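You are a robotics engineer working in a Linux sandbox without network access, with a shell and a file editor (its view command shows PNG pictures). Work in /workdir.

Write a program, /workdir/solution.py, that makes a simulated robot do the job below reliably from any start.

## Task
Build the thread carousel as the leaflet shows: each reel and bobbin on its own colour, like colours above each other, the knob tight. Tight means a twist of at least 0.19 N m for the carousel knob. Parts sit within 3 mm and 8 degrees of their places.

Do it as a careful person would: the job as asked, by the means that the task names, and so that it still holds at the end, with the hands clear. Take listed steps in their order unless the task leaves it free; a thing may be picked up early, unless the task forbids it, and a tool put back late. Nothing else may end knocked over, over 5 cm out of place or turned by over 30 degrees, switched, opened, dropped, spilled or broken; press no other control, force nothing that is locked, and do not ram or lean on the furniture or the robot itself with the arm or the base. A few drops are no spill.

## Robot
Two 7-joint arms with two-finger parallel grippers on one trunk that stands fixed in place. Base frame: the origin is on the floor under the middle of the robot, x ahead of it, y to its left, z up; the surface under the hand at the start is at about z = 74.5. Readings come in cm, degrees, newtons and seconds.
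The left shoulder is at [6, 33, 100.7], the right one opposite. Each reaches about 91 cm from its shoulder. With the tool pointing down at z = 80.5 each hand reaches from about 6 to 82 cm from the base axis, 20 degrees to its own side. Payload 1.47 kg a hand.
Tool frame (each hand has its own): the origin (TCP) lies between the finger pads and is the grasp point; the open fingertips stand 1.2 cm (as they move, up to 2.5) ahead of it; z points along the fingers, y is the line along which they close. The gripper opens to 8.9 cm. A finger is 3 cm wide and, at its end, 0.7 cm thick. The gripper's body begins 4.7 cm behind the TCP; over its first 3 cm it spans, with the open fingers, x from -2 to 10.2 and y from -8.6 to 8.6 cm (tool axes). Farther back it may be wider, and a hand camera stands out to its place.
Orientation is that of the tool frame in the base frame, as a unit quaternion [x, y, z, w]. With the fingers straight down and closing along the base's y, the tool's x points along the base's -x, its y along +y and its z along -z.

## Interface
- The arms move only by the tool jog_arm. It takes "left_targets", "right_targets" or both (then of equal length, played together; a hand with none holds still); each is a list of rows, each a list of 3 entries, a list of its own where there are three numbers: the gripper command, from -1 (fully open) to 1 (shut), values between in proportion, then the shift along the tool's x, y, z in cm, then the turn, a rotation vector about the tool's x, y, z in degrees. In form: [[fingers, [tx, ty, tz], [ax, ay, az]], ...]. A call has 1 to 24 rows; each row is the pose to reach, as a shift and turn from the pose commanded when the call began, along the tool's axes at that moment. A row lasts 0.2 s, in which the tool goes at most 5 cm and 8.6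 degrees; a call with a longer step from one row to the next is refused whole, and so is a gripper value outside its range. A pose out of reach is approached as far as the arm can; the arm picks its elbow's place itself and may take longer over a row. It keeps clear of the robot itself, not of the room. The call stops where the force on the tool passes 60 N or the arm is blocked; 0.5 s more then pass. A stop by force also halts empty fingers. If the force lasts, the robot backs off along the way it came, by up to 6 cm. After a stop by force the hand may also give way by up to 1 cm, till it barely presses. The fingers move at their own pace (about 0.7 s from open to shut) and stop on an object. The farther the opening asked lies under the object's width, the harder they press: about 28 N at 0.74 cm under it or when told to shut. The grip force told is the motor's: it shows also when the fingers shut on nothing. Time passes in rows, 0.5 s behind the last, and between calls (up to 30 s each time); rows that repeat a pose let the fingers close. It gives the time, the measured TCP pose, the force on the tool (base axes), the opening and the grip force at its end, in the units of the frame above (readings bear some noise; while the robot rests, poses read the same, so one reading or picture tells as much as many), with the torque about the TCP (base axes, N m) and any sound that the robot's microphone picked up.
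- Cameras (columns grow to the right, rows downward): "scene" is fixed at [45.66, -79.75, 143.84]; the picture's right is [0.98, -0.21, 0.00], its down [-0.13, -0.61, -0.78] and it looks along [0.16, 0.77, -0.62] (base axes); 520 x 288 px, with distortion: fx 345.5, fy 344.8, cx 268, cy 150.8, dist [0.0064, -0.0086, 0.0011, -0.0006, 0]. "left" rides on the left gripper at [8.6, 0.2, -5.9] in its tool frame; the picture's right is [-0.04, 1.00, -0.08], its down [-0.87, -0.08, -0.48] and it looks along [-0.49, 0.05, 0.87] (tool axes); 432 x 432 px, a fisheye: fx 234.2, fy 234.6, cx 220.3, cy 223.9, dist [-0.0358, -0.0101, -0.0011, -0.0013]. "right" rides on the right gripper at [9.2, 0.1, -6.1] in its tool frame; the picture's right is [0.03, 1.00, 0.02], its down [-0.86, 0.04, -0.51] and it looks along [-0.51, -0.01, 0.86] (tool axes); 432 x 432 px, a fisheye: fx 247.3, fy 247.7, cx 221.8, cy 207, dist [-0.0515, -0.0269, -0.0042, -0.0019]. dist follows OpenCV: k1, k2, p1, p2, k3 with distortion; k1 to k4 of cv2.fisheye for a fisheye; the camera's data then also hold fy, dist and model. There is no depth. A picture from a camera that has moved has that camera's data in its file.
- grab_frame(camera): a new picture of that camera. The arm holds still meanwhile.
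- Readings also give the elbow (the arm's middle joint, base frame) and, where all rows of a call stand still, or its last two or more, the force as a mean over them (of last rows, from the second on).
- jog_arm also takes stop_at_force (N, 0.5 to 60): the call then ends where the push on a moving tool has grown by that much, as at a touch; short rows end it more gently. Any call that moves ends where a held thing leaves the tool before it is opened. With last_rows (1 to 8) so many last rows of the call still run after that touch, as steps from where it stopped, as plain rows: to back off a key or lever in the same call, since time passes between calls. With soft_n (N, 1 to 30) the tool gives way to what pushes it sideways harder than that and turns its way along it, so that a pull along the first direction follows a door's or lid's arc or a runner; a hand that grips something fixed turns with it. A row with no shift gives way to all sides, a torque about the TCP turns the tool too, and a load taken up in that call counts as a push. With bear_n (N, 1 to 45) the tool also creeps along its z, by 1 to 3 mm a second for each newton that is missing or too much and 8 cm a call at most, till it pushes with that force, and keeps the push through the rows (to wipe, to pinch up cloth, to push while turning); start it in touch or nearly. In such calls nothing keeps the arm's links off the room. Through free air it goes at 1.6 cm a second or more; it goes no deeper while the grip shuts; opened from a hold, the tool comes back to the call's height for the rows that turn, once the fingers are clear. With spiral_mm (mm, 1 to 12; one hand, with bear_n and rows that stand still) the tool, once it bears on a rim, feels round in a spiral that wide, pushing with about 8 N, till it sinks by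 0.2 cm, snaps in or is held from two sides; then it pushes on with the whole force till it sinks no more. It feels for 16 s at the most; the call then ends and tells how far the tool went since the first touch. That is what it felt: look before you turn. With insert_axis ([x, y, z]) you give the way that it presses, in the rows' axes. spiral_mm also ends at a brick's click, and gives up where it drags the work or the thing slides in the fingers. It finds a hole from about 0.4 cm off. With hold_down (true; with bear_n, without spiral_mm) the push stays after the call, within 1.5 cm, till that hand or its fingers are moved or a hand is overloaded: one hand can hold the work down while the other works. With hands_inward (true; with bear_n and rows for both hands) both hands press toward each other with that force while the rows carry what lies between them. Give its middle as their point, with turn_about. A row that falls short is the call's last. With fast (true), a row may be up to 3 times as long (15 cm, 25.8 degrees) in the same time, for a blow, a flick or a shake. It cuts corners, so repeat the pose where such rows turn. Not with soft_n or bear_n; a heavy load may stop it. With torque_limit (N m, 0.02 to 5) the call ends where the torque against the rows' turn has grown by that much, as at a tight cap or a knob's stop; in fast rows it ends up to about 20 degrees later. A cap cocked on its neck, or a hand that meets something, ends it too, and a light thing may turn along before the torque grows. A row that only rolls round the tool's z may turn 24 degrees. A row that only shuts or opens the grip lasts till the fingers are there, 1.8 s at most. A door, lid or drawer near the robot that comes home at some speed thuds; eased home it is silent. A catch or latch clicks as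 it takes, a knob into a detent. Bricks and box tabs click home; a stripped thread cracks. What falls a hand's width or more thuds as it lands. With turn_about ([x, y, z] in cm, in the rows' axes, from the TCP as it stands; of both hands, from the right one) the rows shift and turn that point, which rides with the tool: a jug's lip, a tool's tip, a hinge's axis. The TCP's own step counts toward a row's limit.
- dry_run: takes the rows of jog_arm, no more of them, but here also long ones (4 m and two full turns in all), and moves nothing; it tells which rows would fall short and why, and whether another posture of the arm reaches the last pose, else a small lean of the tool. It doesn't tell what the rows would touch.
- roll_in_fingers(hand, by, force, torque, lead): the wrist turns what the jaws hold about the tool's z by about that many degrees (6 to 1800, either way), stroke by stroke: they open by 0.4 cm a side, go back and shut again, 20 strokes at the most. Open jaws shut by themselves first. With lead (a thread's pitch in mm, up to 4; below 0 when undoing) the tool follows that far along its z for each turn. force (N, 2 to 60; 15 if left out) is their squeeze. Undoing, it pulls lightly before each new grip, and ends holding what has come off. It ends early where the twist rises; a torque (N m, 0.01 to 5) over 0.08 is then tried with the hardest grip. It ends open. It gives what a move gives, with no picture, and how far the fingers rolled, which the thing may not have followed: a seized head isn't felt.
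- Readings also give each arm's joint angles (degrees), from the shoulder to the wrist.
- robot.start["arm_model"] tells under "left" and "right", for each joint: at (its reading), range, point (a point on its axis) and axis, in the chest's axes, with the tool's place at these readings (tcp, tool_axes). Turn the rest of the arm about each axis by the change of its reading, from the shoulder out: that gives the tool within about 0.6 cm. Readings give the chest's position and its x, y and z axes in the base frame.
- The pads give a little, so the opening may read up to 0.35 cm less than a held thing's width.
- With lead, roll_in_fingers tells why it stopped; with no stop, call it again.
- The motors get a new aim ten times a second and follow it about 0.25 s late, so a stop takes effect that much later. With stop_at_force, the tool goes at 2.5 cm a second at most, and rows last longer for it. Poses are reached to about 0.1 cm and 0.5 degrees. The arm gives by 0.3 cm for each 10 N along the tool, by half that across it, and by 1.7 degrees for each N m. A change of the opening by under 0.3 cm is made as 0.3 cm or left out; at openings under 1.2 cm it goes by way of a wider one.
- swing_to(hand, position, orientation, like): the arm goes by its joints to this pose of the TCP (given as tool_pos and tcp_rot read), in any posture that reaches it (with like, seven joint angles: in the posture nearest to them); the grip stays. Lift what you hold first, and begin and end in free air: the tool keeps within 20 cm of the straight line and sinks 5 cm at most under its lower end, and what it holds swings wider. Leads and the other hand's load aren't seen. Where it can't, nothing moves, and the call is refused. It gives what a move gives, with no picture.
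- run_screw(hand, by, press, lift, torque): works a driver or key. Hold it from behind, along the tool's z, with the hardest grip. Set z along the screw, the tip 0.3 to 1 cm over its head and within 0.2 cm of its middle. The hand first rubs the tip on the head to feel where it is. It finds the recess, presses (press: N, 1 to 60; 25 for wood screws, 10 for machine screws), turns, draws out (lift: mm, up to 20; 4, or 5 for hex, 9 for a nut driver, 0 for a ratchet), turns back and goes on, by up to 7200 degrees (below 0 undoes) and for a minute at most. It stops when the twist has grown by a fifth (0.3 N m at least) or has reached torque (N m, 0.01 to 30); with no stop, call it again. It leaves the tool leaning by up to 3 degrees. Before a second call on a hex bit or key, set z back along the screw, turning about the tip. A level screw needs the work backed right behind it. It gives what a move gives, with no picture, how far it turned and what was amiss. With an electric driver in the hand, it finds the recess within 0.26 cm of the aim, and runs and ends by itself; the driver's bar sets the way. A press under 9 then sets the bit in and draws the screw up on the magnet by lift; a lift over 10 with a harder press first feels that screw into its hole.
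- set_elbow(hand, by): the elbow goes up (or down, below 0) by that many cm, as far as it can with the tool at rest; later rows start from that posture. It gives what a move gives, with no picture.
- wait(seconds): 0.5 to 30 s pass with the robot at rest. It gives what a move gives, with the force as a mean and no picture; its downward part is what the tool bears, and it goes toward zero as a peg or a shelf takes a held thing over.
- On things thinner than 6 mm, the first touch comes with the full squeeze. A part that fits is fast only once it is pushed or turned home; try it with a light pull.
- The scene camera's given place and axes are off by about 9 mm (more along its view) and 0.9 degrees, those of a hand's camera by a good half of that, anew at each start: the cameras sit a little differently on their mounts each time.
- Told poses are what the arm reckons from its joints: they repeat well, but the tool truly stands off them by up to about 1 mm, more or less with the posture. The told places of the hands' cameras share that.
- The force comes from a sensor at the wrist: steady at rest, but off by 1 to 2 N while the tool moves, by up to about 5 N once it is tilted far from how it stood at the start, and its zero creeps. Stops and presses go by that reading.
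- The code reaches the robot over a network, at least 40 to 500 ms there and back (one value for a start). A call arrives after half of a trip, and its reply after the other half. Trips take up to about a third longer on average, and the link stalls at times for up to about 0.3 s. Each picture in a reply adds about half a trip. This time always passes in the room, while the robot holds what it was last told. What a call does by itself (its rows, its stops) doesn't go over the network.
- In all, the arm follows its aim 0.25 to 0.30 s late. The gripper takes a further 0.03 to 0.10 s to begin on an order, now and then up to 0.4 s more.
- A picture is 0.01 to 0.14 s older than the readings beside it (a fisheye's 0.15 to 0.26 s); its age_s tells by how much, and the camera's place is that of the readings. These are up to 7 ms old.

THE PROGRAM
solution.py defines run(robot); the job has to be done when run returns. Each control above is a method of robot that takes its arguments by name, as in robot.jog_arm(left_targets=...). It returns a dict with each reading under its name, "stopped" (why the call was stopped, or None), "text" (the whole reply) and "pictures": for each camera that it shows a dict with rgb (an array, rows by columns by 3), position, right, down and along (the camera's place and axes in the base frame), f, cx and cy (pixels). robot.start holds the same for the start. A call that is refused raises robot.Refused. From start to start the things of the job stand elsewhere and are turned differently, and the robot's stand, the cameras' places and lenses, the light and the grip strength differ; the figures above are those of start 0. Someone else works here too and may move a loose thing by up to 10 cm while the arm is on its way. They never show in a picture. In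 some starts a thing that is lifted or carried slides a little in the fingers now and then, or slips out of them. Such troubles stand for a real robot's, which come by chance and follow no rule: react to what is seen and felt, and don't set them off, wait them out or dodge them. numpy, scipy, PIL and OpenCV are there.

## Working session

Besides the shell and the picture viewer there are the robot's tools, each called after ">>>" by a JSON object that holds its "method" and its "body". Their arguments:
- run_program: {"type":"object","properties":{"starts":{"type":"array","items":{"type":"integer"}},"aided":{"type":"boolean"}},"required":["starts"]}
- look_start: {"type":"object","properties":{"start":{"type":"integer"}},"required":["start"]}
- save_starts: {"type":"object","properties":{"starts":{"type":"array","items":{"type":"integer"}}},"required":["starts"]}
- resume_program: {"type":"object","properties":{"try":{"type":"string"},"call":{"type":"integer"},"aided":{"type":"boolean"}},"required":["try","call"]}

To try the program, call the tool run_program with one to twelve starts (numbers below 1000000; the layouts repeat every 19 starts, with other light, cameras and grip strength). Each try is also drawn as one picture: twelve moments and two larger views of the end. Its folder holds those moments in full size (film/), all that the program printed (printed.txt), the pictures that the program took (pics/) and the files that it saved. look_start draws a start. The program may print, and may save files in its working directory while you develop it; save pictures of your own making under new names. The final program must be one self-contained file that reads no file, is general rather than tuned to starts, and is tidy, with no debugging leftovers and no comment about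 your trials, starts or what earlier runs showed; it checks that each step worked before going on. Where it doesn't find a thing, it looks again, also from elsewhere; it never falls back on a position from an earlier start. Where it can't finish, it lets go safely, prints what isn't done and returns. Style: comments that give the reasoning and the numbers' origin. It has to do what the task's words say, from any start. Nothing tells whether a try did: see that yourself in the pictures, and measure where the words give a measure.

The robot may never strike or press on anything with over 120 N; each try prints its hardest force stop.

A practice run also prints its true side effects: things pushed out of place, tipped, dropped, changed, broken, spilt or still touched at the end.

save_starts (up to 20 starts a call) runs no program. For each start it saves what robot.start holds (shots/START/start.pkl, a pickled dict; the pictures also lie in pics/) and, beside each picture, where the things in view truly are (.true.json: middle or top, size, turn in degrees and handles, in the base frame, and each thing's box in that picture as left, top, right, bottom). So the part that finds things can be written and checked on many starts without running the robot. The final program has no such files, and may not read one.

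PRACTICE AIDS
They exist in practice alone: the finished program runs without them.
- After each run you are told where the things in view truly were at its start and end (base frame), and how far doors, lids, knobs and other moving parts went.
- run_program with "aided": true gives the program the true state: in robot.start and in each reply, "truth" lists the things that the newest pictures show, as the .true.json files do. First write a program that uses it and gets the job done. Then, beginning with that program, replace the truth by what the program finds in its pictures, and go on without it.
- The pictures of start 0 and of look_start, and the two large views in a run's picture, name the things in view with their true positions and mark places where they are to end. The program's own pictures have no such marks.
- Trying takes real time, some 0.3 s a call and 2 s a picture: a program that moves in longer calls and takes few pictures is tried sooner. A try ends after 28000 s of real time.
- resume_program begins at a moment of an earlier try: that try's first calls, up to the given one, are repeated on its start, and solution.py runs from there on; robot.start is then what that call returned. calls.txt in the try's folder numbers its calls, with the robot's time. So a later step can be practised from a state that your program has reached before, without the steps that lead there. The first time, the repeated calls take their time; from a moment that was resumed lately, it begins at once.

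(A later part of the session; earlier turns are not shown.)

```bash
cd /workdir && cat src/a_geometry.py src/b_parts.py src/d_finding.py
```

```text
from contextlib import suppress
from itertools import product

import numpy as np
import cv2
from scipy.optimize import least_squares, linear_sum_assignment
from scipy.spatial.transform import Rotation

# ---------------------------------------------------------------------------
# Geometry. Lengths are in cm, angles in degrees, all in the base frame.
# ---------------------------------------------------------------------------

UP = np.array([0.0, 0.0, 1.0])
norm = np.linalg.norm


def turn(rotvec):
    return Rotation.from_rotvec(rotvec, degrees=True).as_matrix()


def rotvec_of(matrix):
    return Rotation.from_matrix(matrix).as_rotvec(degrees=True)


def wrap(angle):
    return (angle + 180.0) % 360.0 - 180.0


def unit(v):
    return v / (norm(v, axis=-1, keepdims=True) + 1e-12)


def level(angle):
    """Level unit vector(s) at the given bearing(s)."""
    a = np.radians(angle)
    return np.stack([np.cos(a), np.sin(a), 0.0 * a], axis=-1)


def bearing(v):
    return float(np.degrees(np.arctan2(v[1], v[0])))


def at_height(p, z):
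    return np.array([p[0], p[1], z], float)


def gap(p, q):
    """Level distance."""
    return norm((np.asarray(p) - q)[..., :2], axis=-1)


def swing(a, b):
    """The shortest turn that takes the unit vector a to b."""
    axis = np.cross(a, b)
    return turn(unit(axis) * np.degrees(np.arctan2(norm(axis), a @ b)))


def tool_axes(heading, lean=0.0):
    """Fingers down and jaws level. The camera stands out toward `heading`;
    a positive `lean` raises the camera and moves the wrist the other way."""
    return turn(heading * UP) @ turn([0, -lean, 0]) @ np.diag([1.0, -1.0, -1.0])


def split_axes(axes):
    """A tool orientation as its heading and the tilt (a level rotation vector) on top of it."""
    tilt = swing(-UP, axes[:, 2])
    return bearing((tilt.T @ axes)[:, 0]), rotvec_of(tilt)


# ---------------------------------------------------------------------------
# The hand's shape, from the robot's description and one hand's pictures of the other
# ---------------------------------------------------------------------------

OPEN = 8.9


def fingertip(opening):
    """How far the fingertips stand ahead of the TCP. They swing on 5.5 cm links,
    which gives the stated 1.2 cm when open and 2.5 cm when nearly shut."""
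    return float(np.sqrt(5.5 ** 2 - (opening / 2 - 0.9) ** 2) - 3.0)


def hand_boxes(opening):
    """The hand as boxes [low corner, high corner] in the tool frame."""
    tip, half = fingertip(opening), opening / 2
    boxes = []
    for thick, back, front in ((0.8, tip - 1.7, tip),              # fingertips
                               (1.3, tip - 4.0, tip - 1.7),        # fingers
                               (4.6, -7.0, tip - 4.0)):            # links
        boxes.append([[-1.6, half, back], [1.6, half + thick, front]])
        boxes.append([[-1.6, -half - thick, back], [1.6, -half, front]])
    boxes += [[[-2.6, -5.4, -8.0], [3.6, 5.4, -4.7]],              # palm
              [[-3.6, -5.4, -20.0], [3.9, 5.4, -8.0]],             # body
              [[-5.8, -1.8, -12.0], [-3.0, 1.8, -8.2]],            # box on its back
              [[3.6, -2.5, -13.0], [11.8, 2.5, -5.8]]]             # camera and its strut
    return np.array(boxes)


def box_distance(points, boxes):
    """Distance of each point (rows) from each box (columns); below 0 inside."""
    out = np.maximum(boxes[:, 0] - points[:, None], points[:, None] - boxes[:, 1])
    return norm(np.maximum(out, 0), axis=2) + np.minimum(out.max(axis=2), 0)


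def box_corners(boxes):
    picks = np.array([[i, j, k] for i in (0, 1) for j in (0, 1) for k in (0, 1)])
    return np.stack([boxes[:, picks[:, axis], axis] for axis in range(3)], axis=-1)


# ---------------------------------------------------------------------------
# The kit. Sizes are measured from calibrated pictures and the jaws' readings; all
# parts of one kit share one scale, which is measured on the base.
# ---------------------------------------------------------------------------

# Hue and saturation of the seven colours, with the grey table as white.
COLOURS = {"red": (358, 0.59), "orange": (21, 0.63), "yellow": (46, 0.57), "green": (124, 0.39),
           "blue": (220, 0.54), "purple": (272, 0.42), "black": (0, 0.03)}
SPOT_ANGLES = np.arange(7) * 360.0 / 7
BOARD = 0.8         # thickness of the two boards that the parts are laid out on
PLATE = {"base": 1.57, "deck": 0.67}
PEG_TOP = {"base": 4.5, "deck": 2.1}
SHOULDER = 11.0     # the post is square up to here and round above
POST_TOP = 15.1


class Shape:
    """A round part, with heights counted from its foot.
    solids: cylinders (from, to, radius); rings: the circles (height, radius) that show as
    edges, the upper rim and the bore first; spots: (radius of their circle, radius of one)."""

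    def __init__(self, name, height, width, solids, rings, spots=None):
        self.name, self.height, self.width, self.spots = name, height, width, spots
        self.solids, self.rings = np.array(solids, float), np.array(rings, float)


BASE = Shape("base", POST_TOP, 16.3, [(0, 1.55, 8.1), (1.55, SHOULDER, 0.65), (SHOULDER, POST_TOP, 0.4)],
             [(1.55, 8.05)], (5.6, 1.97))
DECK = Shape("deck", 2.4, 12.4, [(0, 0.62, 6.1), (0.62, 2.32, 1.48)], [(0.62, 6.1), (2.32, 1.49)], (4.4, 1.36))
SPACER = Shape("spacer", 7.5, 2.65, [(0, 7.48, 1.33)], [(7.48, 1.31), (7.48, 0.75), (0.02, 1.33), (0.02, 0.75)])
REEL = Shape("reel", 4.35, 2.97, [(0.32, 4.0, 1.38), (0.02, 0.32, 1.47), (4.0, 4.3, 1.47)],
             [(4.3, 1.47), (4.31, 0.38), (0.02, 1.47), (0.02, 0.38), (4.0, 1.47), (0.33, 1.38)])
BOBBIN = Shape("bobbin", 1.13, 2.0, [(0, 1.13, 0.99)], [(1.13, 0.99), (1.12, 0.28), (0, 1.0), (0.01, 0.28)])
DISH = Shape("dish", 1.05, 5.19, [(0.02, 0.27, 2.6)], [(0.98, 2.51), (0.37, 0.48), (0.02, 2.6)])
CUSHION = Shape("cushion", 2.2, 4.29, [(0.41, 1.62, 2.14)], [(1.62, 2.14), (1.99, 0.42), (0.41, 2.15)])
KNOB = Shape("knob", 1.8, 2.79, [(0.58, 1.48, 1.36)], [(1.48, 1.37), (1.62, 0.42), (0.58, 1.36)])

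REVERSIBLE = (SPACER, REEL, BOBBIN)     # their two ends are alike

# The leaflet's order; a part's name is its shape and its colour.
STEPS = [[(SPACER, None)], [(REEL, c) for c in COLOURS], [(DECK, None)], [(BOBBIN, c) for c in COLOURS],
         [(DISH, None)], [(CUSHION, None)], [(KNOB, None)]]
NAMES = [name for step in STEPS for name in step]
# Over the base's foot: where a part's foot ends up, and the top of the pin that it goes on.
SEAT = {SPACER: 1.55, REEL: 1.55, DECK: 9.07, BOBBIN: 9.72, DISH: 11.5, CUSHION: 11.95, KNOB: 13.9}
PIN = {REEL: PEG_TOP["base"], BOBBIN: SEAT[DECK] + PEG_TOP["deck"]}
# Where the hand would meet the post's top, a part that is well on its pin slides the last bit by itself.
# The knob stops where its thread begins.
SHORT = {SPACER: (1.3,), REEL: (0, 1.0, 1.6), KNOB: (0.5,)}
# How far the fingertips go down a part's side: as deep as its neighbours on the carousel allow.
DEPTH = {SPACER: 1.7, REEL: 1.45, DECK: 1.35, BOBBIN: 0.8, DISH: 0.78, CUSHION: 1.25, KNOB: 1.2}


def title(name):
    return f"{name[1]} {name[0].name}" if name[1] else name[0].name


class Thing:
    """One part: its middle `p`, its axes `R` (z along the bore) and its colour."""

    def __init__(self, shape, scale, p, R=None, colour=None):
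        self.shape, self.scale, self.colour = shape, scale, colour
        self.p, self.R = np.array(p, float), np.eye(3) if R is None else R
        self.height, self.radius = scale * shape.height, scale * shape.width / 2
        self.score = 0.0

    def posed(self, p, R=None):
        return Thing(self.shape, self.scale, p, self.R if R is None else R, self.colour)

    @property
    def name(self):
        return self.shape, self.colour

    @property
    def width(self):
        """Between the jaws; the deck is taken by its hub."""
        return 3.09 * self.scale if self.shape is DECK else 2 * self.radius

    @property
    def axis(self):
        return self.R[:, 2]

    @property
    def tilt(self):
        return float(np.degrees(np.arccos(np.clip(self.axis[2], -1, 1))))

    def along(self, height):
        """The point of the axis at an (unscaled) height over the foot."""
        return self.p + self.axis * (height * self.scale - self.height / 2)

    def spots(self):
        ring = self.shape.spots[0] * self.scale * level(SPOT_ANGLES) @ self.R.T
        return self.along(PLATE[self.shape.name]) + ring

    def cylinders(self):
        """(foot, length, radius) of each solid, pegs included."""
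        out = [(self.along(a), (b - a) * self.scale, r * self.scale) for a, b, r in self.shape.solids]
        if self.shape.spots:
            length = (PEG_TOP[self.shape.name] - PLATE[self.shape.name]) * self.scale
            out += [(spot, length, 0.4) for spot in self.spots()]
        return out

    def hides(self, eye, points, grow):
        """Which points this part, grown by `grow`, hides from the eye."""
        hidden = np.zeros(len(points), bool)
        d = (points - eye) @ self.R
        a = d[:, 0] ** 2 + d[:, 1] ** 2 + 1e-12
        dz = np.where(np.abs(d[:, 2]) < 1e-9, 1e-9, d[:, 2])
        for foot, length, radius in self.cylinders():
            o = (eye - foot) @ self.R
            b = d[:, :2] @ o[:2]
            disc = b * b - a * (o[:2] @ o[:2] - (radius + grow) ** 2)
            root = np.sqrt(np.maximum(disc, 0))
            ends = np.array([(-grow - o[2]) / dz, (length + grow - o[2]) / dz])
            enter = np.maximum((-b - root) / a, ends.min(axis=0))
            leave = np.minimum((-b + root) / a, ends.max(axis=0))
            hidden |= (disc > 0) & (enter < leave) & (enter < 1) & (leave > 0)
        return hidden

    def outline(self, eye):
        """Points and tangents of the edges that can be seen from the eye."""
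        circles = [(self.along(h), r * self.scale) for h, r in self.shape.rings]
        if self.shape.spots:
            circles += [(spot, self.shape.spots[1] * self.scale) for spot in self.spots()]
        points, tangents = [], []
        for centre, radius in circles:
            angles = np.linspace(0, 360, int(np.clip(24 * radius, 12, 36)), endpoint=False)
            points.append(centre + radius * level(angles) @ self.R.T)
            tangents.append(level(angles + 90) @ self.R.T)
        if not self.shape.spots:
            foot, length, radius = self.cylinders()[0]
            o = (eye - foot) @ self.R
            if norm(o[:2]) > 1.5 * radius:
                half = np.degrees(np.arccos(radius / norm(o[:2])))
                steps = np.linspace(0.15, 0.85, max(2, int(2.5 * length)))[:, None] * length * self.axis
                for side in (-half, half):
                    points.append(foot + radius * self.R @ level(bearing(o) + side) + steps)
                    tangents.append(np.tile(self.axis, (len(steps), 1)))
        points, tangents = np.vstack(points), np.vstack(tangents)
        keep = ~self.hides(eye, points, -0.03)
        return points[keep], tangents[keep]

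    def surface(self):
        """Points on the part, under 1.5 cm apart, to keep the hand clear of."""
        out = []
        for foot, length, radius in self.cylinders() if self.shape.spots else [(self.along(0), self.height, self.radius)]:
            ring = radius * level(np.linspace(0, 360, int(4 + 8 * radius), endpoint=False)) @ self.R.T
            out += [foot + h * self.axis + ring for h in np.linspace(0, length, 2 + int(length / 1.2))]
        return np.vstack(out)



class Board:
    """A board that parts are laid out on. The one for the threads has four rows of four pegs:
    two near rows of short ones, two far rows of long ones, and one of those thick."""

    def __init__(self, top, yaw, half):
        self.top, self.R, self.half = top, turn(yaw * UP), np.array(half)
        self.pegs = np.zeros((0, 3))

    def add_pegs(self, scale):
        pegs = grid(6.16 * np.arange(-1.5, 2), 5.88 * np.arange(-1.5, 2), [0.6])
        pegs[8:, 2] = 1.05
        rims = [peg + (0.65 if k == 8 else 0.25) * level(np.arange(0, 360, 60)) for k, peg in enumerate(pegs)]
        self.pegs = self.top + scale * np.vstack(rims) @ self.R.T

    def distance(self, points):
        """Level distance from its outline; 0 inside."""
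        return norm(np.maximum(np.abs((points - self.top) @ self.R)[..., :2] - self.half, 0), axis=-1)


# ---------------------------------------------------------------------------
# Finding the parts
# ---------------------------------------------------------------------------

def chroma(rgb):
    """Hue and saturation as a point of the colour wheel."""
    hsv = cv2.cvtColor(np.asarray(rgb, np.float32).reshape(-1, 1, 3), cv2.COLOR_RGB2HSV).reshape(np.shape(rgb))
    return hsv[..., 1:2] * level(hsv[..., 0])[..., :2]


def tint(points, normals, views, others):
    """The colour of a patch of surface, from the half of the views with the least glare."""
    seen = []
    for view in views:
        keep = view.sees(points) & ((unit(view.eye - points) * normals).sum(axis=1) > 0.25)
        for other in others:
            keep &= ~other.hides(view.eye, points + 0.2 * normals, 0.12)
        if keep.sum() >= 5:
            seen.append(np.median(sample(view.rgb, view.project(points[keep])), axis=0) / view.mount.white)
    return chroma(np.mean(sorted(seen, key=min)[:(len(seen) + 1) // 2], axis=0)) if seen else None


def thread_tint(thing, views, others):
    """A reel shows its colour on its side, a bobbin all over."""
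    around = level(np.arange(0.0, 360.0, 20.0)) @ thing.R.T
    if thing.shape is REEL:
        patches = [(thing.along(h) + 0.92 * thing.radius * around, around) for h in (1.2, 2.2, 3.2)]
    else:
        patches = [(thing.p + side * thing.height / 2 * thing.axis + 0.66 * thing.radius * around,
                    side * thing.axis + 0 * around) for side in (-1, 1)]
        patches.append((thing.p + 0.9 * thing.radius * around, around))
    return tint(*(np.vstack(part) for part in zip(*patches)), views, others)


def unlike(colour, seen):
    """Distance on the colour wheel; neighbouring colours lie 0.25 apart."""
    hue, saturation = COLOURS[colour]
    return 0.3 if seen is None else norm(seen - saturation * level(hue)[:2])


def spot_tints(plate, views, others=()):
    """Taken near each spot's rim, which shows even when a reel or bobbin sits on it."""
    around = 0.84 * plate.shape.spots[1] * plate.scale * level(np.arange(0.0, 360.0, 12.0)) @ plate.R.T
    return [tint(spot + around, plate.axis + 0 * around, views, [plate, *others]) for spot in plate.spots()]


def spot_colours(plate, views):
    """The colours of a plate's seven spots, in the order of its spots()."""
    cost = [[unlike(colour, seen) ** 2 for colour in COLOURS] for seen in spot_tints(plate, views)]
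    return [list(COLOURS)[k] for k in linear_sum_assignment(cost)[1]]


def count_from(colours, plate, views, others=()):
    """The same plate, its axes turned by whole spots so that its spots() have these colours."""
    seen = spot_tints(plate, views, others)
    first = np.argmin([sum(unlike(colour, seen[(i + k) % 7]) for i, colour in enumerate(colours)) for k in range(7)])
    out = plate.posed(plate.p, plate.R @ turn(SPOT_ANGLES[first] * UP))
    out.score = plate.score
    return out


def track(thing, views, others, leeway=0.6):
    """A thing that should be within `leeway` of where it was, as these pictures show it."""
    shifts = grid(span(leeway, 0.1), span(leeway, 0.1), [0])
    tilt, rise = (0.01, 0.001) if thing.tilt < 3 else (4, 0.03)
    spin = 3 if thing.shape.spots or thing.tilt > 3 else 0.01
    return fit(best_shift(thing, views, others, shifts), views, others, slack=(0.3, 0.3, rise, tilt, tilt, spin))


def refind_plate(plate, views, others):
    """A plate of known height and size that has been moved: first its rim, then its spots."""
    sweep = Sweep(views, plate.p - 24, plate.p + 24)
    height, radius = plate.shape.rings[0]
    response = sweep.circles(cv2.GaussianBlur(sweep.plane(plate.along(height)[2]), (0, 0), 1.0), radius * plate.scale)
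    shifts = grid(span(0.2, 0.1), span(0.2, 0.1), [0])
    guesses = [best_shift(plate.posed(at_height(xy, plate.p[2]), turn(yaw * UP)), views, others, shifts)
               for _, xy in sweep.peaks(response, 0.0, 1.0, 4) for yaw in np.arange(0, 360 / 7, 1.5)]
    return track(max(guesses + [plate.posed(plate.p)], key=lambda t: t.score), views, others, 0.2)


def try_leaning(thing, views, others):
    """A part that seems to stand may lean on a board's edge or on a peg. Gives the better reading."""
    top = thing.along(thing.shape.height)
    guesses = []
    for angle in (12, 24):
        for way in range(0, 360, 30):
            lean = turn(angle * level(way))
            guesses.append(best_shift(thing.posed(top + lean @ (thing.p - top), lean), views, others,
                                      grid(span(0.15, 0.15), span(0.15, 0.15), span(0.5, 0.25))))
    leaning = fit(max(guesses, key=lambda t: t.score), views, others, slack=(0.4, 0.4, 0.4, 10, 10, 0.01))
    return leaning if 9 < leaning.tilt < 29 and leaning.score > thing.score + 0.08 else thing


def resting_places(sweep, table, known, fallen):
    """The levels that parts may rest on, each with its free cells: the table, a board and,
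    for a part that has fallen, the base and the deck."""
    places = [(floor, sweep.beside(known, 0.3)) for floor in (table, table + BOARD)]
    for plate in known:
        if fallen and plate.shape.spots:
            floor = plate.along(PLATE[plate.shape.name])[2]
            upon = [thing for thing in known if not thing.shape.spots and floor < thing.p[2] < floor + 5]
            places.append((floor, sweep.beside(upon, 0.3) & ~sweep.beside([plate], 0.0)))
    return places


def proposals(shape, scale, sweep, places, known, lying, count):
    """Where parts of a shape may stand, or lie."""
    radius, height = scale * shape.width / 2, scale * shape.height
    guesses = []
    for floor, free in places:
        if lying:
            plane, t = sweep.plane(floor + radius), np.linspace(-0.9, 0.9, 30)
            box = np.vstack([grid(t * height / 2, [-radius, radius], [0]), grid([-height / 2, height / 2], t[::2] * radius, [0])])
            normals = np.r_[np.full(60, 90.0), np.zeros(30)]
            ways = np.arange(0.0, 180.0, 10.0)
            responses = np.array([sweep.respond(plane, box @ turn(way * UP).T, normals + way) for way in ways])
            for value, xy in sweep.peaks(responses.max(axis=0) * free, 0.15, 0.6, count):
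                way = ways[np.argmax([sweep.value(response, xy) for response in responses])]
                guesses.append((value, at_height(xy, floor + radius), swing(UP, level(way))))
        else:
            response = np.mean([sweep.circles(sweep.plane(floor + h), r) for h, r in scale * shape.rings[:2]], axis=0)
            guesses += [(value, at_height(xy, floor + height / 2), None)
                        for value, xy in sweep.peaks(response * free, 0.15, 0.8, count)]
    found = []
    for _, p, R in guesses:
        thing = best_shift(Thing(shape, scale, p, R), sweep.views, known, grid(*[span(0.3, 0.15)] * 3))
        if thing.score > 0.2:
            thing = fit(thing, sweep.views, known, slack=(0.3, 0.3, 0.3) + ((3, 3, 8) if lying else (0.01,) * 3))
            found.append(try_leaning(thing, sweep.views, known) if not lying and 0.25 < thing.score < 0.7 else thing)
    return found


def find_parts(wanted, scale, sweep, places, known):
    """Look for the wanted (shape, colour) pairs in the sweep. The clearest part is taken first,
    and what it covers or hides no longer counts for or against the others."""
    shapes = list(dict.fromkeys(shape for shape, _ in wanted))
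    taken = []

    def missing(shape):
        return sum(s is shape for s, _ in wanted) - sum(t.shape is shape for t in taken)

    pool = []
    # Real parts score 0.5 to 0.9, chance patterns up to 0.35.
    for lying, least in ((False, 0.55), (True, 0.38)):
        for shape in shapes:
            if missing(shape) > 0:
                pool += proposals(shape, scale, sweep, places, known + taken, lying, missing(shape) + 3)
        while pool:
            best = max(pool, key=lambda t: (t.score > least, t.score - 0.05 * (t.tilt > 40)))
            if best.score <= least:
                break
            taken.append(best)
            pool = [t for t in pool if gap(t.p, best.p) > 0.8 * (t.radius + best.radius)]
            for thing in pool:
                if gap(thing.p, best.p) < 10:
                    thing.score = match(thing, sweep.views, known + taken)[0]
    found = {}
    for shape in shapes:
        names = [name for name in wanted if name[0] is shape]
        things = [t for t in taken if t.shape is shape]
        off = np.zeros((len(things), len(names)))
        for i, thing in enumerate(things):
            if names[0][1]:
                seen = thread_tint(thing, sweep.views, [t for t in known + taken if t is not thing])
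                off[i] = [unlike(colour, seen) for _, colour in names]
        doubt = np.array([1 - t.score for t in things])[:, None]
        for i, k in zip(*linear_sum_assignment(off ** 2 + 0.1 * doubt)):
            if off[i, k] < 0.35:
                things[i].colour = names[k][1]
                found[names[k]] = things[i]
    return found


def find_board(sweep, z, known):
    """A rectangle of 17 to 28 cm a side at a board's height: for each turn of it, the two pairs
    of straight edges that lie evenly about one middle."""
    plane = cv2.GaussianBlur(sweep.plane(z) * sweep.beside(known, 0.7)[..., None], (0, 0), 1.5)
    steps, middle = span(32, 0.2), sweep.cells().mean(axis=(0, 1))
    square = grid(steps, steps, [0]).reshape(len(steps), -1, 3)
    halves = np.arange(43, 71)
    best, found = 0.2, None
    for yaw in np.arange(-45.0, 45.0, 1.5):
        cells = middle + square @ turn(yaw * UP).T
        across = sample(plane, (cells[..., :2] - sweep.low) / sweep.CELL, border=cv2.BORDER_CONSTANT) @ level(2 * yaw)[:2]
        lines = cv2.blur(across, (85, 1)), cv2.blur(-across, (1, 85))
        pairs = [np.array([np.roll(line, h, axis) + np.roll(line, -h, axis) for h in halves], np.float32)
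                 for axis, line in enumerate(np.sqrt(np.maximum(lines, 0)))]
        score = ((pairs[0].max(axis=0) + pairs[1].max(axis=0)) / 4) ** 2
        i, k = np.unravel_index(score.argmax(), score.shape)
        if score[i, k] > best:
            best = score[i, k]
            found = Board(at_height(cells[i, k], z), yaw, [0.2 * halves[pair[:, i, k].argmax()] for pair in pairs])
    return found


def bare_table(cells, views):
    """Which cells most views show as plain grey table; the floor beyond its edge is brown or dark."""
    votes, count = np.zeros(cells.shape[:-1]), np.zeros(cells.shape[:-1])
    for view in views:
        seen = view.sees(cells, 0.6)
        rgb = sample(view.rgb, view.project(cells)) / view.mount.white
        votes += seen & (norm(chroma(rgb), axis=-1) < 0.2) & (rgb.max(axis=-1) > 0.3)
        count += seen
    return votes > 0.6 * np.maximum(count, 1)
```

```bash
cd /workdir && cat src/c_vision.py; cat dev/rec.py dev/drops.py dev/load.py lg.sh sm.py mk.sh dev/ed.py
```

```text
# ---------------------------------------------------------------------------
# Pictures
# ---------------------------------------------------------------------------

FIELD_OF_VIEW = np.radians(57)      # the fisheyes' image circle ends at 60 degrees
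FLAT_SPAN, FLAT_SIZE = 1.25, 560    # the view from straight above: tan(51 degrees), pixels


def sample(image, pixels, smooth=cv2.INTER_LINEAR, border=cv2.BORDER_REPLICATE):
    """The image's values at pixel positions of any shape."""
    flat = pixels.reshape(-1, 2).astype(np.float32)
    block = np.pad(flat, ((0, -len(flat) % 256 or 256), (0, 0))).reshape(-1, 256, 2)
    values = cv2.remap(image, block, None, smooth, borderMode=border)
    return values.reshape((-1,) + image.shape[2:])[:len(flat)].reshape(pixels.shape[:-1] + image.shape[2:])


def camera_pose(picture):
    u, _, vt = np.linalg.svd(np.array([picture["right"], picture["down"], picture["along"]], float).T)
    return np.array(picture["position"], float), u @ vt


class Mount:
    """Where a camera is told to sit in its tool frame, and by how much that is off."""

    def __init__(self, picture, tcp, axes):
        eye, R = camera_pose(picture)
        self.eye, self.R = axes.T @ (eye - tcp), axes.T @ R
        self.white = np.full(3, 128.0)      # how the grey table looks to this camera
        self.correct(np.zeros(6))

    def correct(self, error):
        self.error, self.twist = np.array(error), turn(error[3:])


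class View:
    """One picture of a hand camera."""

    def __init__(self, picture, mount, opening):
        self.mount, self.opening = mount, opening
        self.load = None        # what the hand held, which hides a part of the picture
        self.told_eye, self.told_R = camera_pose(picture)
        self.axes = self.told_R @ mount.R.T
        self.tcp = self.told_eye - self.axes @ mount.eye
        self.focal = np.array([picture["f"], picture.get("fy", picture["f"])])
        self.centre = np.array([picture["cx"], picture["cy"]])
        self.dist = np.array(picture["dist"], float)
        self.rgb = cv2.GaussianBlur(np.asarray(picture["rgb"], np.float32), (0, 0), 0.7)
        gx, gy = (cv2.Sobel(self.rgb, cv2.CV_32F, i, 1 - i, scale=0.125) for i in (1, 0))
        tensor = np.dstack([(gx * gx).sum(2), (gx * gy).sum(2), (gy * gy).sum(2)])
        energy = tensor[..., 0] + tensor[..., 2]
        # Most of a picture is plain table, so the median gradient is the grain.
        self.grain = float(np.sqrt(np.median(energy[60:-60, 60:-60]))) + 0.3
        # Scaled by the surrounding contrast, a faint edge counts nearly as much as a strong one.
        self.edges = tensor / (1.6 * cv2.GaussianBlur(energy, (0, 0), 1.8) + 6 * self.grain ** 2)[..., None]

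    @property
    def eye(self):
        return self.told_eye + self.told_R @ self.mount.error[:3]

    @property
    def R(self):
        return self.told_R @ self.mount.twist

    def project(self, points):
        q = (points - self.eye) @ self.R
        r = np.hypot(q[..., 0], q[..., 1]) + 1e-9
        angle = np.minimum(np.arctan2(r, q[..., 2]), 1.2)
        bent = angle * np.polyval(np.r_[self.dist[3::-1], 1.0], angle * angle)
        return q[..., :2] * (bent / r)[..., None] * self.focal + self.centre

    def sees(self, points, margin=0.05):
        """Which points lie in the picture and are not behind the hand."""
        pixels = self.project(points)
        seen = unit(points - self.eye) @ self.R[:, 2] > np.cos(FIELD_OF_VIEW)
        seen &= ((pixels > 3) & (pixels < np.array(self.rgb.shape[1::-1]) - 4)).all(axis=-1)
        start = (self.eye - self.tcp) @ self.axes
        inverse = 1.0 / ((points - self.eye) @ self.axes + 1e-9)
        for low, high in hand_boxes(self.opening)[:8]:
            a, b = (low - margin - start) * inverse, (high + margin - start) * inverse
            enter, leave = np.minimum(a, b).max(axis=-1), np.maximum(a, b).min(axis=-1)
            seen &= ~((enter < leave) & (enter < 1) & (leave > 0))
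        return seen

    def normals(self, points, tangents):
        pixels = self.project(points)
        return pixels, unit(self.project(points + 0.01 * tangents) - pixels)[..., ::-1] * [1, -1]

    def support(self, pixels, normals):
        """About 1 where an edge runs square to the normal, 0 on plain ground, below 0 across it."""
        xx, xy, yy = np.moveaxis(sample(self.edges, pixels), -1, 0)
        nx, ny = normals[..., 0], normals[..., 1]
        return np.clip((xx - yy) * (nx * nx - ny * ny) + 4 * xy * nx * ny, -0.3, 1.0)

    def edge_offsets(self, pixels, normals, reach):
        """How far along each normal the nearest clear edge lies (pixels), and its weight."""
        steps = np.arange(-reach - 1, reach + 1.01, 0.25)
        profile = sample(self.rgb, pixels[:, None] + steps[:, None] * normals[:, None], cv2.INTER_CUBIC)
        slope, steps = norm(profile[:, 6:] - profile[:, :-6], axis=2) / 1.5, steps[4:-4]
        before, here, after = slope[:, :-2], slope[:, 1:-1], slope[:, 2:]
        merit = here * ((here >= before) & (here > after)) * np.exp(-(steps / reach) ** 2)
        best = np.arange(len(pixels)), merit.argmax(axis=1)
        shift = 0.5 * (before - after)[best] / np.minimum((before - 2 * here + after)[best], -1e-6)
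        offsets = steps[best[1]] + 0.25 * np.clip(shift, -1, 1)
        weight = np.clip(2 * self.support(pixels + offsets[:, None] * normals, normals), 0, 1)
        return offsets, weight * (merit[best] > 0)

    def from_above(self):
        """The edges as a camera looking straight down from the same place would show them,
        so that every level circle is a circle: cos and sin of twice their direction, and a mask."""
        t = np.linspace(-FLAT_SPAN, FLAT_SPAN, FLAT_SIZE)
        rays = np.dstack(np.meshgrid(t, t) + (-np.ones((FLAT_SIZE, FLAT_SIZE)),))
        pixels = self.project(self.eye + rays)
        mask = self.sees(self.eye + 30 * rays[2::4, 2::4], 0.5).astype(np.float32)
        mask = cv2.resize(mask, (FLAT_SIZE, FLAT_SIZE))
        xx, xy, yy = np.moveaxis(sample(self.edges, pixels), -1, 0)
        (ub, ua), (vb, va) = np.gradient(pixels[..., 0]), np.gradient(pixels[..., 1])
        aa = xx * ua * ua + 2 * xy * ua * va + yy * va * va
        bb = xx * ub * ub + 2 * xy * ub * vb + yy * vb * vb
        ab = xx * ua * ub + xy * (ua * vb + ub * va) + yy * va * vb
        strength = mask * np.minimum(xx + yy, 1.0) / (aa + bb + 1e-9)
        return np.dstack([(aa - bb) * strength, 2 * ab * strength, mask]).astype(np.float32)


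def visible_outline(thing, view, others):
    points, tangents = thing.outline(view.eye)
    keep = view.sees(points)
    sight = unit(thing.p - view.eye)
    for other in [*others, view.load] if view.load else others:
        reach = sum(np.hypot(t.radius, t.height / 2) for t in (thing, other))
        if norm(np.cross(other.p - view.eye, sight)) < reach:
            keep &= ~other.hides(view.eye, points, 0.08)
    return points[keep], tangents[keep], len(points)


def match(thing, views, others=(), shifts=np.zeros((1, 3))):
    """How well the pictures' edges bear out the thing (0 to 1), for each shift of it."""
    total, count, whole = np.zeros(len(shifts)), 0, 1
    for view in views:
        points, tangents, whole = visible_outline(thing, view, others)
        if len(points):
            normals = view.normals(points, tangents)[1]
            total += view.support(view.project(points + shifts[:, None]), normals).sum(axis=1)
            count += len(points)
    # A thing that is all but hidden earns no trust from the few points that show.
    return total / max(count, 0.3 * whole)


def grid(*ranges):
    return np.stack(np.meshgrid(*ranges, indexing="ij"), axis=-1).reshape(-1, len(ranges)).astype(float)


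def span(half, step):
    return np.arange(-round(half / step), round(half / step) + 1) * step


def best_shift(thing, views, others, shifts):
    scores = match(thing, views, others, shifts)
    out = thing.posed(thing.p + shifts[scores.argmax()])
    out.score = scores.max()
    return out


def fit(thing, views, others=(), slack=(0.5, 0.5, 0.5, 0.01, 0.01, 0.01), frame=np.eye(3),
        reaches=(3, 2, 1.5, 1.5), prior=None):
    """Pull the thing's outline onto the pictures' edges. `slack` tells how far it is expected
    to be from `prior` (or from where it starts): cm along, then degrees about, the frame's axes."""
    prior = prior or thing
    stiffness = np.diag(1.0 / np.square(slack))
    for reach in reaches:
        away = np.r_[(thing.p - prior.p) @ frame, rotvec_of(thing.R @ prior.R.T) @ frame]
        lhs, rhs = stiffness.copy(), -stiffness @ away
        for view in views:
            points, tangents, _ = visible_outline(thing, view, others)
            if len(points) < 4:
                continue
            pixels, normals = view.normals(points, tangents)
            offsets, weight = view.edge_offsets(pixels, normals, reach)
            slope = np.stack([((view.project(points + 0.01 * e) - pixels) * normals).sum(axis=1) / 0.01
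                              for e in np.eye(3)], axis=1)
            rows = np.hstack([slope @ frame, np.radians(np.cross(points - thing.p, slope)) @ frame])
            # Edges are good to 0.2 pixels, but neighbours err alike: count each as 0.6.
            weight = weight / (1 + (offsets / (0.4 * reach)) ** 2) / 0.6 ** 2
            lhs += rows.T @ (rows * weight[:, None])
            rhs += rows.T @ (offsets * weight)
        step = np.linalg.solve(lhs, rhs)
        thing = thing.posed(thing.p + frame @ step[:3], turn(frame @ step[3:]) @ thing.R)
    thing.score = match(thing, views, others)[0]
    return thing


class Sweep:
    """Lays several pictures over each other on level planes. Only edges that truly lie
    at a plane's height fall together there."""

    CELL = 0.1

    def __init__(self, views, low, high):
        self.views = views
        self.flats = [view.from_above() for view in views]
        self.low = np.array(low[:2], float)
        self.size = tuple(int(n) for n in (np.array(high[:2]) - self.low) / self.CELL)

    def cells(self):
        x, y = np.meshgrid(*(self.low[i] + self.CELL * np.arange(self.size[i]) for i in (0, 1)))
        return np.dstack([x, y, 0 * x])

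    def beside(self, things, margin):
        """Which cells none of the things covers."""
        cells = self.cells()
        return np.all([gap(cells, thing.p) > thing.radius + margin for thing in things], axis=0)

    def plane(self, z):
        total = np.zeros(self.size[::-1] + (3,), np.float32)
        for view, flat in zip(self.views, self.flats):
            zoom = (FLAT_SIZE - 1) / (2 * FLAT_SPAN) / max(view.eye[2] - z, 1.0)
            corner = (self.low - view.eye[:2]) * zoom + (FLAT_SIZE - 1) / 2
            total += cv2.warpAffine(flat, np.c_[np.eye(2) * zoom * self.CELL, corner], self.size,
                                    flags=cv2.INTER_LINEAR | cv2.WARP_INVERSE_MAP)
        return total[..., :2] / np.maximum(total[..., 2:], min(2, len(self.views)))

    def respond(self, plane, points, normals):
        """For each cell, how well the plane shows an outline (points, normals' bearings) round it."""
        half = int(np.abs(points).max() / self.CELL) + 3
        kernel = np.zeros((2 * half + 1, 2 * half + 1, 2), np.float32)
        cells = np.round(points[:, :2] / self.CELL).astype(int) + half
        np.add.at(kernel, (cells[:, 1], cells[:, 0]), level(2 * normals)[:, :2] / len(points))
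        return sum(cv2.filter2D(plane[..., i], -1, kernel[..., i], borderType=cv2.BORDER_CONSTANT) for i in (0, 1))

    def circles(self, plane, radius):
        angles = np.arange(0.0, 360.0, 2.0)
        return self.respond(plane, radius * level(angles), angles)

    def peaks(self, response, least, apart, most):
        """The strongest local maxima, as (value, xy)."""
        window = np.ones((2 * int(apart / self.CELL) + 1,) * 2, np.uint8)
        rows, cols = np.nonzero((response >= cv2.dilate(response, window)) & (response > least))
        order = np.argsort(-response[rows, cols])[:most]
        return [(response[r, c], self.low + self.CELL * np.array([c, r])) for r, c in zip(rows[order], cols[order])]

    def value(self, response, xy):
        return sample(response, (xy - self.low) / self.CELL)


def find_plate(shape, scale, sweep, heights, tolerance):
    """The base or the deck, known by its ring of seven spots, whose size may be off by `tolerance`.
    Each pair of round spots, taken as neighbours or next but one, proposes a ring."""
    ring, radius = (scale * r for r in shape.spots)
    best, found = 0.2, None
    for z in heights:
        plane = sweep.plane(z)
        response = np.max([sweep.circles(plane, radius * (1 + k)) for k in span(tolerance, 0.04)], axis=0)
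        spots = [xy for _, xy in sweep.peaks(response, 0.2, radius, 25)]
        response = cv2.dilate(response, np.ones((3, 3), np.uint8))
        for a, b, steps in ((a, b, steps) for a in spots for b in spots for steps in (1, 2)):
            half = np.pi * steps / 7
            size = norm(b - a) / 2 / np.sin(half)
            if abs(size / ring - 1) < tolerance:
                centre = (a + b) / 2 + (b - a)[::-1] * [-1, 1] / 2 / np.tan(half)
                yaw = bearing(a - centre)
                score = sweep.value(response, centre + size * level(yaw + SPOT_ANGLES)[:, :2]).mean()
                if score > best:
                    best, found = score, (at_height(centre, z), yaw, size)
    if found is None:
        return None
    centre, yaw, size = found
    if len(sweep.views) == 1:       # one picture tells the distance by the size alone
        centre = sweep.views[0].eye + (centre - sweep.views[0].eye) * ring / size
    plate = Thing(shape, scale, centre, turn(yaw * UP))
    plate = plate.posed(2 * centre - plate.along(PLATE[shape.name]))
    return fit(plate, sweep.views, slack=(1, 1, 2, 5, 5, 5), reaches=(4, 3, 3, 2, 1.5, 1.5))



def spot_pixels(plate, view):
    """Where the middle of each spot shows in the picture, and how much of its rim vouches for that."""
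    angles = np.arange(0.0, 360.0, 8.0)
    found = []
    for spot in plate.spots():
        points = spot + plate.shape.spots[1] * plate.scale * level(angles) @ plate.R.T
        pixels, normals = view.normals(points, level(angles + 90) @ plate.R.T)
        offsets, weight = view.edge_offsets(pixels, normals, 2)
        weight = weight * (view.sees(points) & ~plate.hides(view.eye, points + 0.3 * UP, 0.15))
        # The rim may also swell, so that blur doesn't shift the middle of a half-hidden spot.
        rows, shift = np.c_[normals, np.ones(len(angles))], np.zeros(3)
        for _ in range(4):
            w = weight / (1 + ((offsets - rows @ shift) / 0.3) ** 2)
            shift = np.linalg.solve(rows.T @ (rows * w[:, None]) + 0.1 * np.eye(3), rows.T @ (w * offsets))
        found.append(np.r_[view.project(spot) + shift[:2], w.mean()])
    return np.array(found)


def calibrate(views, plates):
    """Find the camera's error on its mount from several views of the base, each with the base as
    that view alone shows it. Gives the base, with the kit's scale, and each view's misfit in cm."""
    mount, yaw = views[0].mount, bearing(plates[-1].R[:, 0])
    seen = [np.roll(spot_pixels(plate, view), round(wrap(bearing(plate.R[:, 0]) - yaw) * 7 / 360), axis=0)
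            for view, plate in zip(views, plates)]

    def misfit(x):
        # The mount is off by about 0.5 cm and 0.5 degrees, each told pose by a few tenths of a mm.
        mount.correct(x[:6])
        spots = x[6:9] + BASE.spots[0] * x[10] * level(x[9] + SPOT_ANGLES)
        pixels = [(view.project(spots + wobble) - s[:, :2]) * s[:, 2:] / 0.08
                  for view, s, wobble in zip(views, seen, x[11:].reshape(-1, 3))]
        return np.r_[x[:6] / 0.7, np.ravel(pixels), x[11:] / 0.03]

    start = np.r_[mount.error, plates[-1].along(PLATE["base"]), yaw, 1.0, np.zeros(3 * len(views))]
    x = least_squares(misfit, start, loss="soft_l1", f_scale=2.0, x_scale="jac", max_nfev=80).x
    mount.correct(x[:6])
    mount.white = np.median([view.rgb[60:300:4, 60:-60:4] for view in views], axis=(0, 1, 2))
    base = Thing(BASE, x[10], x[6:9], turn(x[9] * UP))
    return base.posed(2 * x[6:9] - base.along(PLATE["base"])), norm(x[11:].reshape(-1, 3), axis=1)


# ---- development recorder ----
import pickle, time, sys, builtins, traceback
np.set_printoptions(suppress=True, precision=2, linewidth=200)
SHOTS = []; LOG = open('log.txt', 'w'); CALLS = [0]; STATES = {}; JOB = []; TRUTH = {}
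def log(*a):
    builtins.print(f"[{CALLS[0]} {JOB[0].left.state['time']:.0f}s]" if JOB else '', *a, file=LOG, flush=True)
def print(*a): builtins.print(*[str(x)[:150] for x in a]); log('PRINT', *a)
_SH = {s.name: s for s in (BASE, DECK, SPACER, REEL, BOBBIN, DISH, CUSHION, KNOB)}
def _t(t): return t and (t.shape.name, t.scale, t.p, t.R, t.colour)
def _u(t): return t and Thing(_SH[t[0]], *t[1:])
def _state(j):
    s = j.scene
    return dict(table=s.table, scale=s.scale, base=_t(s.base), deck=_t(s.deck), colours=s.colours, loose=[_t(t) for t in s.loose.values()], fitted=[(n[0].name, n[1]) for n in s.fitted],
                boards=[b.__dict__ for b in s.boards], leaflet=s.leaflet, on_table=np.packbits(s.on_table),
                arms=[(a.mount.eye, a.mount.R, a.mount.error, a.mount.white, a.asked_opening, _t(a.held), a.parked) for a in j.arms])
def _restore(j, d):
    s = j.scene; s.table, s.scale, s.base, s.deck, s.colours, s.leaflet = d['table'], d['scale'], _u(d['base']), _u(d['deck']), d['colours'], d['leaflet']
    s.loose = {t.name: t for t in map(_u, d['loose'])}; s.fitted = [(_SH[a], b) for a, b in d['fitted']]; s.on_table = np.unpackbits(d['on_table']).reshape(s.on_table.shape) > 0
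    for b in d['boards']: s.boards.append(Board.__new__(Board)); s.boards[-1].__dict__.update(b)
    for a, x in zip(j.arms, d['arms']):
        a.mount.eye, a.mount.R = x[:2]; a.mount.correct(x[2]); a.mount.white, a.asked_opening, a.held, a.parked = x[3], x[4], _u(x[5]), x[6]
def _err(t):
    key = {'reel': f'{t.colour} cotton', 'bobbin': f'{t.colour} machine'}.get(t.shape.name, t.shape.name)
    for n, x in TRUTH.items():
        if key in n: return f"err {t.p - x['centre']} tilt {t.tilt:.1f}/{x['tilt']}"
    return f'at {t.p} tilt {t.tilt:.1f}'
def _look(self):
    r = self.robot.grab_frame(camera=self.side); CALLS[0] += 1
    pic = r["pictures"][self.side]; TRUTH.clear(); TRUTH.update({t['name']: t for t in r.get('truth') or [] if 'centre' in t})
    SHOTS.append(dict(pic={k: v for k, v in pic.items() if k != 'rgb'}, side=self.side, opening=self.opening, truth=r.get('truth'), tag=sys._getframe(1).f_code.co_name + '<' + sys._getframe(2).f_code.co_name, time=self.state['time'], call=CALLS[0],
                      mount=(self.mount.eye, self.mount.R, self.mount.error.copy()), joints=self.read('joint angles'), state=_state(JOB[0])))
    log(' look', len(SHOTS) - 1, SHOTS[-1]['tag'])
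    v = View(pic, self.mount, self.opening); v.index = len(SHOTS) - 1
    return v
Arm.look = _look
def _wrap(cls, name, after=None, before=None):
    f = getattr(cls, name)
    def g(*a, **k):
        if before: before(*a, **k)
        r = f(*a, **k)
        if after: after(r, *a, **k)
        return r
    setattr(cls, name, g)
def _call(r, A, control, **k):
    CALLS[0] += 1; who = [f.name for f in traceback.extract_stack()[:-2] if f.name not in ('g', 'play', 'fly')][-2:]
    h, t = split_axes(A.axes); extra = [l for l in A.state['text'].split('\n') if not l.startswith(('left_', 'right_', 'chest', 'time', 'truth')) and 'allow' not in l]
    log('  ', A.side[0], '.'.join(who), A.tcp, f'h{h:.0f} l{norm(t):.0f} w{A.opening} F', A.read('ft_force'), 'Tz', A.read('torque')[2], 'J' + ','.join(str(round(a)) for a in A.read('joint angles')), *[f'{a}={b}' for a, b in k.items() if 'targets' not in a and a != 'stop_at_force'], ' | '.join(e.split('; the comm')[0][:130] for e in extra))
_wrap(Arm, 'call', _call)
_wrap(Job, '__init__', lambda r, j, robot: JOB.append(j))
def _begin(j, name): STATES[CALLS[0]] = _state(j); log('PART', title(name))
_wrap(Job, 'fit_part', before=_begin)
_track = track
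def track(thing, views, others, *a, **k):
    t = _track(thing, views, others, *a, **k); log(' track', title(t.name), len(views), f'sc {t.score:.2f} moved', t.p - thing.p, f'{rotvec_of(t.R @ thing.R.T)[2]:.1f}', _err(t)); return t
_wrap(Job, 'see_load', lambda r, j, A, v: log(' load', ' | '.join(f'sc {t.score:.2f} {(t.p - A.tcp) @ A.axes} {_err(t)}' for t in r)))
_wrap(Job, 'scan', lambda r, j, A, l, W: [log(' found', title(n), *((f'{j.scene.loose[n].score:.2f}', j.scene.loose[n].p, _err(j.scene.loose[n])) if n in j.scene.loose else ['NOT'])) for n in W])
_run = run
def run(robot):
    t0 = time.time(); c0 = time.process_time()
    try:
        (resumed if 'resumed' in globals() else _run)(robot)
    finally:
        builtins.print(f'real {time.time() - t0:.0f} cpu {time.process_time() - c0:.0f}')
        pickle.dump(SHOTS, open('shots.pkl', 'wb')); pickle.dump(STATES, open('states.pkl', 'wb'))

# ---- development: deliberate drops ----
_rng = np.random.default_rng(int(time.time() * 1000) % 100000); _DROPPED = set(); _play = Arm.play; P_DROP = 0.55
def _dropping(self, poses, **options):
    names = [f.name for f in traceback.extract_stack()]
    if not (self.held and 'insert' in names and names[-2] == 'fly' and self.held.name not in _DROPPED):
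        return _play(self, poses, **options)
    _DROPPED.add(self.held.name)
    if _rng.random() > (P_DROP if self.held.colour else 1.0): return _play(self, poses, **options)
    k = min(int(_rng.integers(4, 13)), len(poses)); w = self.held.width; p0, axes0 = self.tcp, self.axes
    rows = [[float(np.clip(1 - 2 * (w - 1.2 if i < k - 2 else w + 1.0) / OPEN, -1, 1)), (axes0.T @ (p - p0)).tolist(), rotvec_of(axes0.T @ a).tolist()] for i, (p, a) in enumerate((poses + poses[-1:] * 2)[:k + 1])]
    self.call('jog_arm', **{self.side + '_targets': rows}); self.jaws(w - 1.2)
    log('DROP', title(self.held.name), k, len(poses), self.load.p, f'from base {gap(self.load.p, JOB[0].scene.base.p):.0f}')
    return 'the held thing left the tool'
Arm.play = _dropping
def _build(self):
    for step in STEPS:
        attempts = dict.fromkeys(step, 0)
        while names := [n for n in step if n not in self.scene.fitted and attempts[n] < 5 and n not in self.lost]:
            name = self.easiest(names, attempts); attempts[name] += 1
            try: self.fit_part(name)
            except Trouble as trouble:
                log('PRINT', f"The {title(name)}: {trouble}"); self.recover()
        if step[0][0] in (SPACER, DECK) and step[0] not in self.scene.fitted: return
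Job.build = _build
import pickle, glob, sys, time, os
sys.path.insert(0,'/workdir/dev')
from mont import mont
for f in sorted(glob.glob('/workdir/src/[a-z]_*.py')):
    exec(compile(open(f).read(), f, 'exec'))
np.set_printoptions(suppress=True, precision=2, linewidth=200)
def shots_of(k):
    d = k if isinstance(k,str) else ('/workdir/runs/009_start%d' if k < 12 else '/workdir/runs/010_start%d') % k
    return pickle.load(open(d + '/shots.pkl', 'rb'))
def views_of(S, keep_error=False):
    mounts = {}; V = []
    for i, s in enumerate(S):
        key = (s['side'], tuple(s['mount'][2])) if keep_error else s['side']
        if key not in mounts:
            m = Mount.__new__(Mount); m.eye, m.R = s['mount'][:2]; m.correct(s['mount'][2] if keep_error else np.zeros(6)); mounts[key] = m
        v = View(s['pic'], mounts[key], s['opening']); v.index = i; v.truth = s['truth']; v.side = s['side']; V.append(v)
    return V, mounts
def survey_of(k, side):
    CAL=pickle.load(open('/workdir/dev/cal.pkl','rb'))[k][side]
    S=shots_of(k); idx=range(2,13) if side=='right' else range(13,25)
    V,M=views_of([S[i] for i in idx]); M[side].correct(CAL[0]); M[side].white=np.median([v.rgb[60:300:4,60:-60:4] for v in V[:5]],axis=(0,1,2))
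    return V, CAL[1], CAL[2], Thing(BASE,CAL[1],CAL[3],CAL[4])
def truth_things(T,scale):
    out=[]
    for t in T:
        n=t['name']; sh=REEL if 'reel' in n else BOBBIN if 'machine' in n else SPACER if 'spacer' in n else BASE if 'base' in n else DECK if 'deck' in n else DISH if 'dish' in n else CUSHION if 'cushion' in n else KNOB if 'knob' in n else None
        if sh is None: continue
        th=Thing(sh,scale,t['centre'],turn((t['yaw']-90)*UP),n.split()[0] if sh in (REEL,BOBBIN) else None); th.true_tilt=t['tilt']; th.raw=t; out.append(th)
    return out
def draw(view,things,sc=2,col=(0,255,255),others=()):
    im=cv2.resize(np.clip(view.rgb*1.15,0,255).astype(np.uint8),None,fx=sc,fy=sc,interpolation=cv2.INTER_CUBIC)
    for t in things:
        P,_,_=visible_outline(t,view,others)
        for u in (view.project(P)+.5)*sc-.5: cv2.circle(im,(int(u[0]*16),int(u[1]*16)),10,col,-1,cv2.LINE_AA,4)
    return im
SH={s.name:s for s in (BASE,DECK,SPACER,REEL,BOBBIN,DISH,CUSHION,KNOB)}
def found_of(k): return [Thing(SH[f[0]],*f[1:]) for f in pickle.load(open(f'/workdir/dev/found{k}.pkl','rb'))]
class FakeArm(Arm):
    def __init__(s,side):
        s.side=side; s.sign=1 if side=='left' else -1; s.shoulder=np.array([6,33.*s.sign,100.7]); s.held=None; s.state={}; s.put(np.array([45,0,100.]),tool_axes(0))
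    def put(s,p,axes): s.state[s.side+'_tool_pos']=p; s.state[s.side+'_tcp_rot']=Rotation.from_matrix(axes).as_quat()
def scene_of(k):
    T=found_of(k); B,bare,tz=pickle.load(open(f'/workdir/dev/boards{k}.pkl','rb')); S=Scene(); S.base=T[0]; S.scale=T[0].scale; S.table=tz; S.colours=list(COLOURS)
    S.boards=[Board(*b) for b in B]; S.boards[0].add_pegs(S.scale); S.leaflet=S.base.p[0]+13
    for t in T[1:]:
        if t.tilt<12: t=t.posed(at_height(t.p,tz+(.8 if t.along(0)[2]-tz>.4 else 0)+t.height/2),swing(t.axis,UP)@t.R)
        S.loose[t.name]=t
    S.on_table=bare|np.any([gap(S.cells,t.p)<t.radius+3+t.height/2 for t in T]+[b.distance(S.cells)<2 for b in S.boards],axis=0)
    return S
_src=open('/workdir/dev/rec.py').read(); exec(_src[_src.index('_SH ='):_src.index('def _err')])
class Run:
    def __init__(s,name):
        s.dir='/workdir/runs/'+name; s.S=pickle.load(open(s.dir+'/shots.pkl','rb'))
        s.files=sorted([f for f in glob.glob(s.dir+'/pics/*.png') if not os.path.basename(f).startswith('000')],key=lambda f:int(os.path.basename(f).split('_')[0]))[-len(s.S):]
    def at(s,call): return next(i for i,x in enumerate(s.S) if x['call']>=call)
    def get(s,i):
        x=s.S[i]; j=Job.__new__(Job); j.scene=Scene(); j.left,j.right=j.arms=[FakeArm('left'),FakeArm('right')]
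        for a in j.arms: a.mount=Mount.__new__(Mount)
        _restore(j,x['state']); A=j.left if x['side']=='left' else j.right
        v=View(dict(x['pic'],rgb=cv2.imread(s.files[i])[...,::-1]),A.mount,x['opening']); A.put(v.tcp,v.axes); A.state[A.side+'_opening']=x['opening']
        v.tag,v.call,v.truth=x['tag'],x['call'],x['truth']; j.failed={n:[] for n in NAMES}
        if A.held: v.load_=A.load
        return j,A,v
def crop(v,things,centre,half=55,sc=4,others=()):
    im=draw(v,things,sc,others=others); u=(v.project(centre)*sc).astype(int); h=half*sc
    return cv2.copyMakeBorder(im,h,h,h,h,0)[max(u[1],0):max(u[1],0)+2*h,max(u[0],0):max(u[0],0)+2*h]
#!/bin/sh
# lg.sh run from to
awk -v a=$2 -v b=$3 '{n=substr($1,2)+0; if(n>=a&&n<=b)print}' /workdir/runs/$1/log.txt | sed -E 's/stopped in row [0-9]+ \((left|right) hand\): //; s/the force on the tool changed by as much as was asked/TOUCH/; s/ +/ /g; s/\[ /[/g; s/ \]/]/g; s/ J[-0-9,]+//; s/Tz -?0\.0[01]? //; s/ [0-9]+s\]/]/'| cut -c1-210
# one line per try: parts, troubles, spirals, weak scores
import sys,re
for r in sys.argv[1:]:
    L=open(f'/workdir/runs/{r}/log.txt').read().split('\n'); part='survey'; out=[]; tag=''; final=[]
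    for l in L:
        m=re.match(r'\[(\d+) (\d+)s\]\s+(.*)',l)
        if not m: continue
        c,t,s=m.groups()
        if s.startswith('PART'): part=s[5:]
        elif ' NOT' in s: out.append(f'{c} {s}')
        elif s.startswith('look'): tag=s.split()[2]
        elif s.startswith('PRINT'): out.append(f'{c}!{s[6:60]}')
        elif 'spiral_mm' in s: out.append(f'{c} spiral {part} '+(re.findall(r'touch: (\[.*?\])',s) or [''])[0].replace(' ',''))
        elif 'soft_n' in s: out.append(f'{c} soft {part}')
        elif 'like=' in s: out.append(f'{c} swing')
        elif 'out of reach' in s: out.append(f'{c} SHORT')
        elif 'set_down.lower' in s: out.append(f'{c} down {part}')
        elif 'heard' in s and 'let_go' in s: out.append(f'{c} heard {part}')
        elif 'pick.' in s and 'force on the tool' in s: out.append(f'{c} touch {part}')
        elif s.startswith('track'):
            sc=float(s.split(' sc ')[1][:5].split()[0]); what=s.split(' sc ')[0][6:-2]
            if sc<.42 and not (what=='base' and tag.startswith('look_from')): out.append(f'{c} weak {what} {tag[:4]} {sc}')
    print(r,t+'s:',' | '.join(out[:40]))
#!/bin/sh
cd /workdir; cat src/[a-z]_*.py dev/rec.py "$@" > solution.py; python -m pyflakes solution.py 2>/dev/null | grep -v redefinition; python -m py_compile solution.py
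def sub(f,a,b):
    f='/workdir/'+f; s=open(f).read(); assert s.count(a)==1,(f,a,s.count(a)); open(f,'w').write(s.replace(a,b))
def between(f,a,b,new):
    f='/workdir/'+f; s=open(f).read(); i=s.index(a); k=s.index(b,i+1) if b else len(s); open(f,'w').write(s[:i]+new+s[k:])
```

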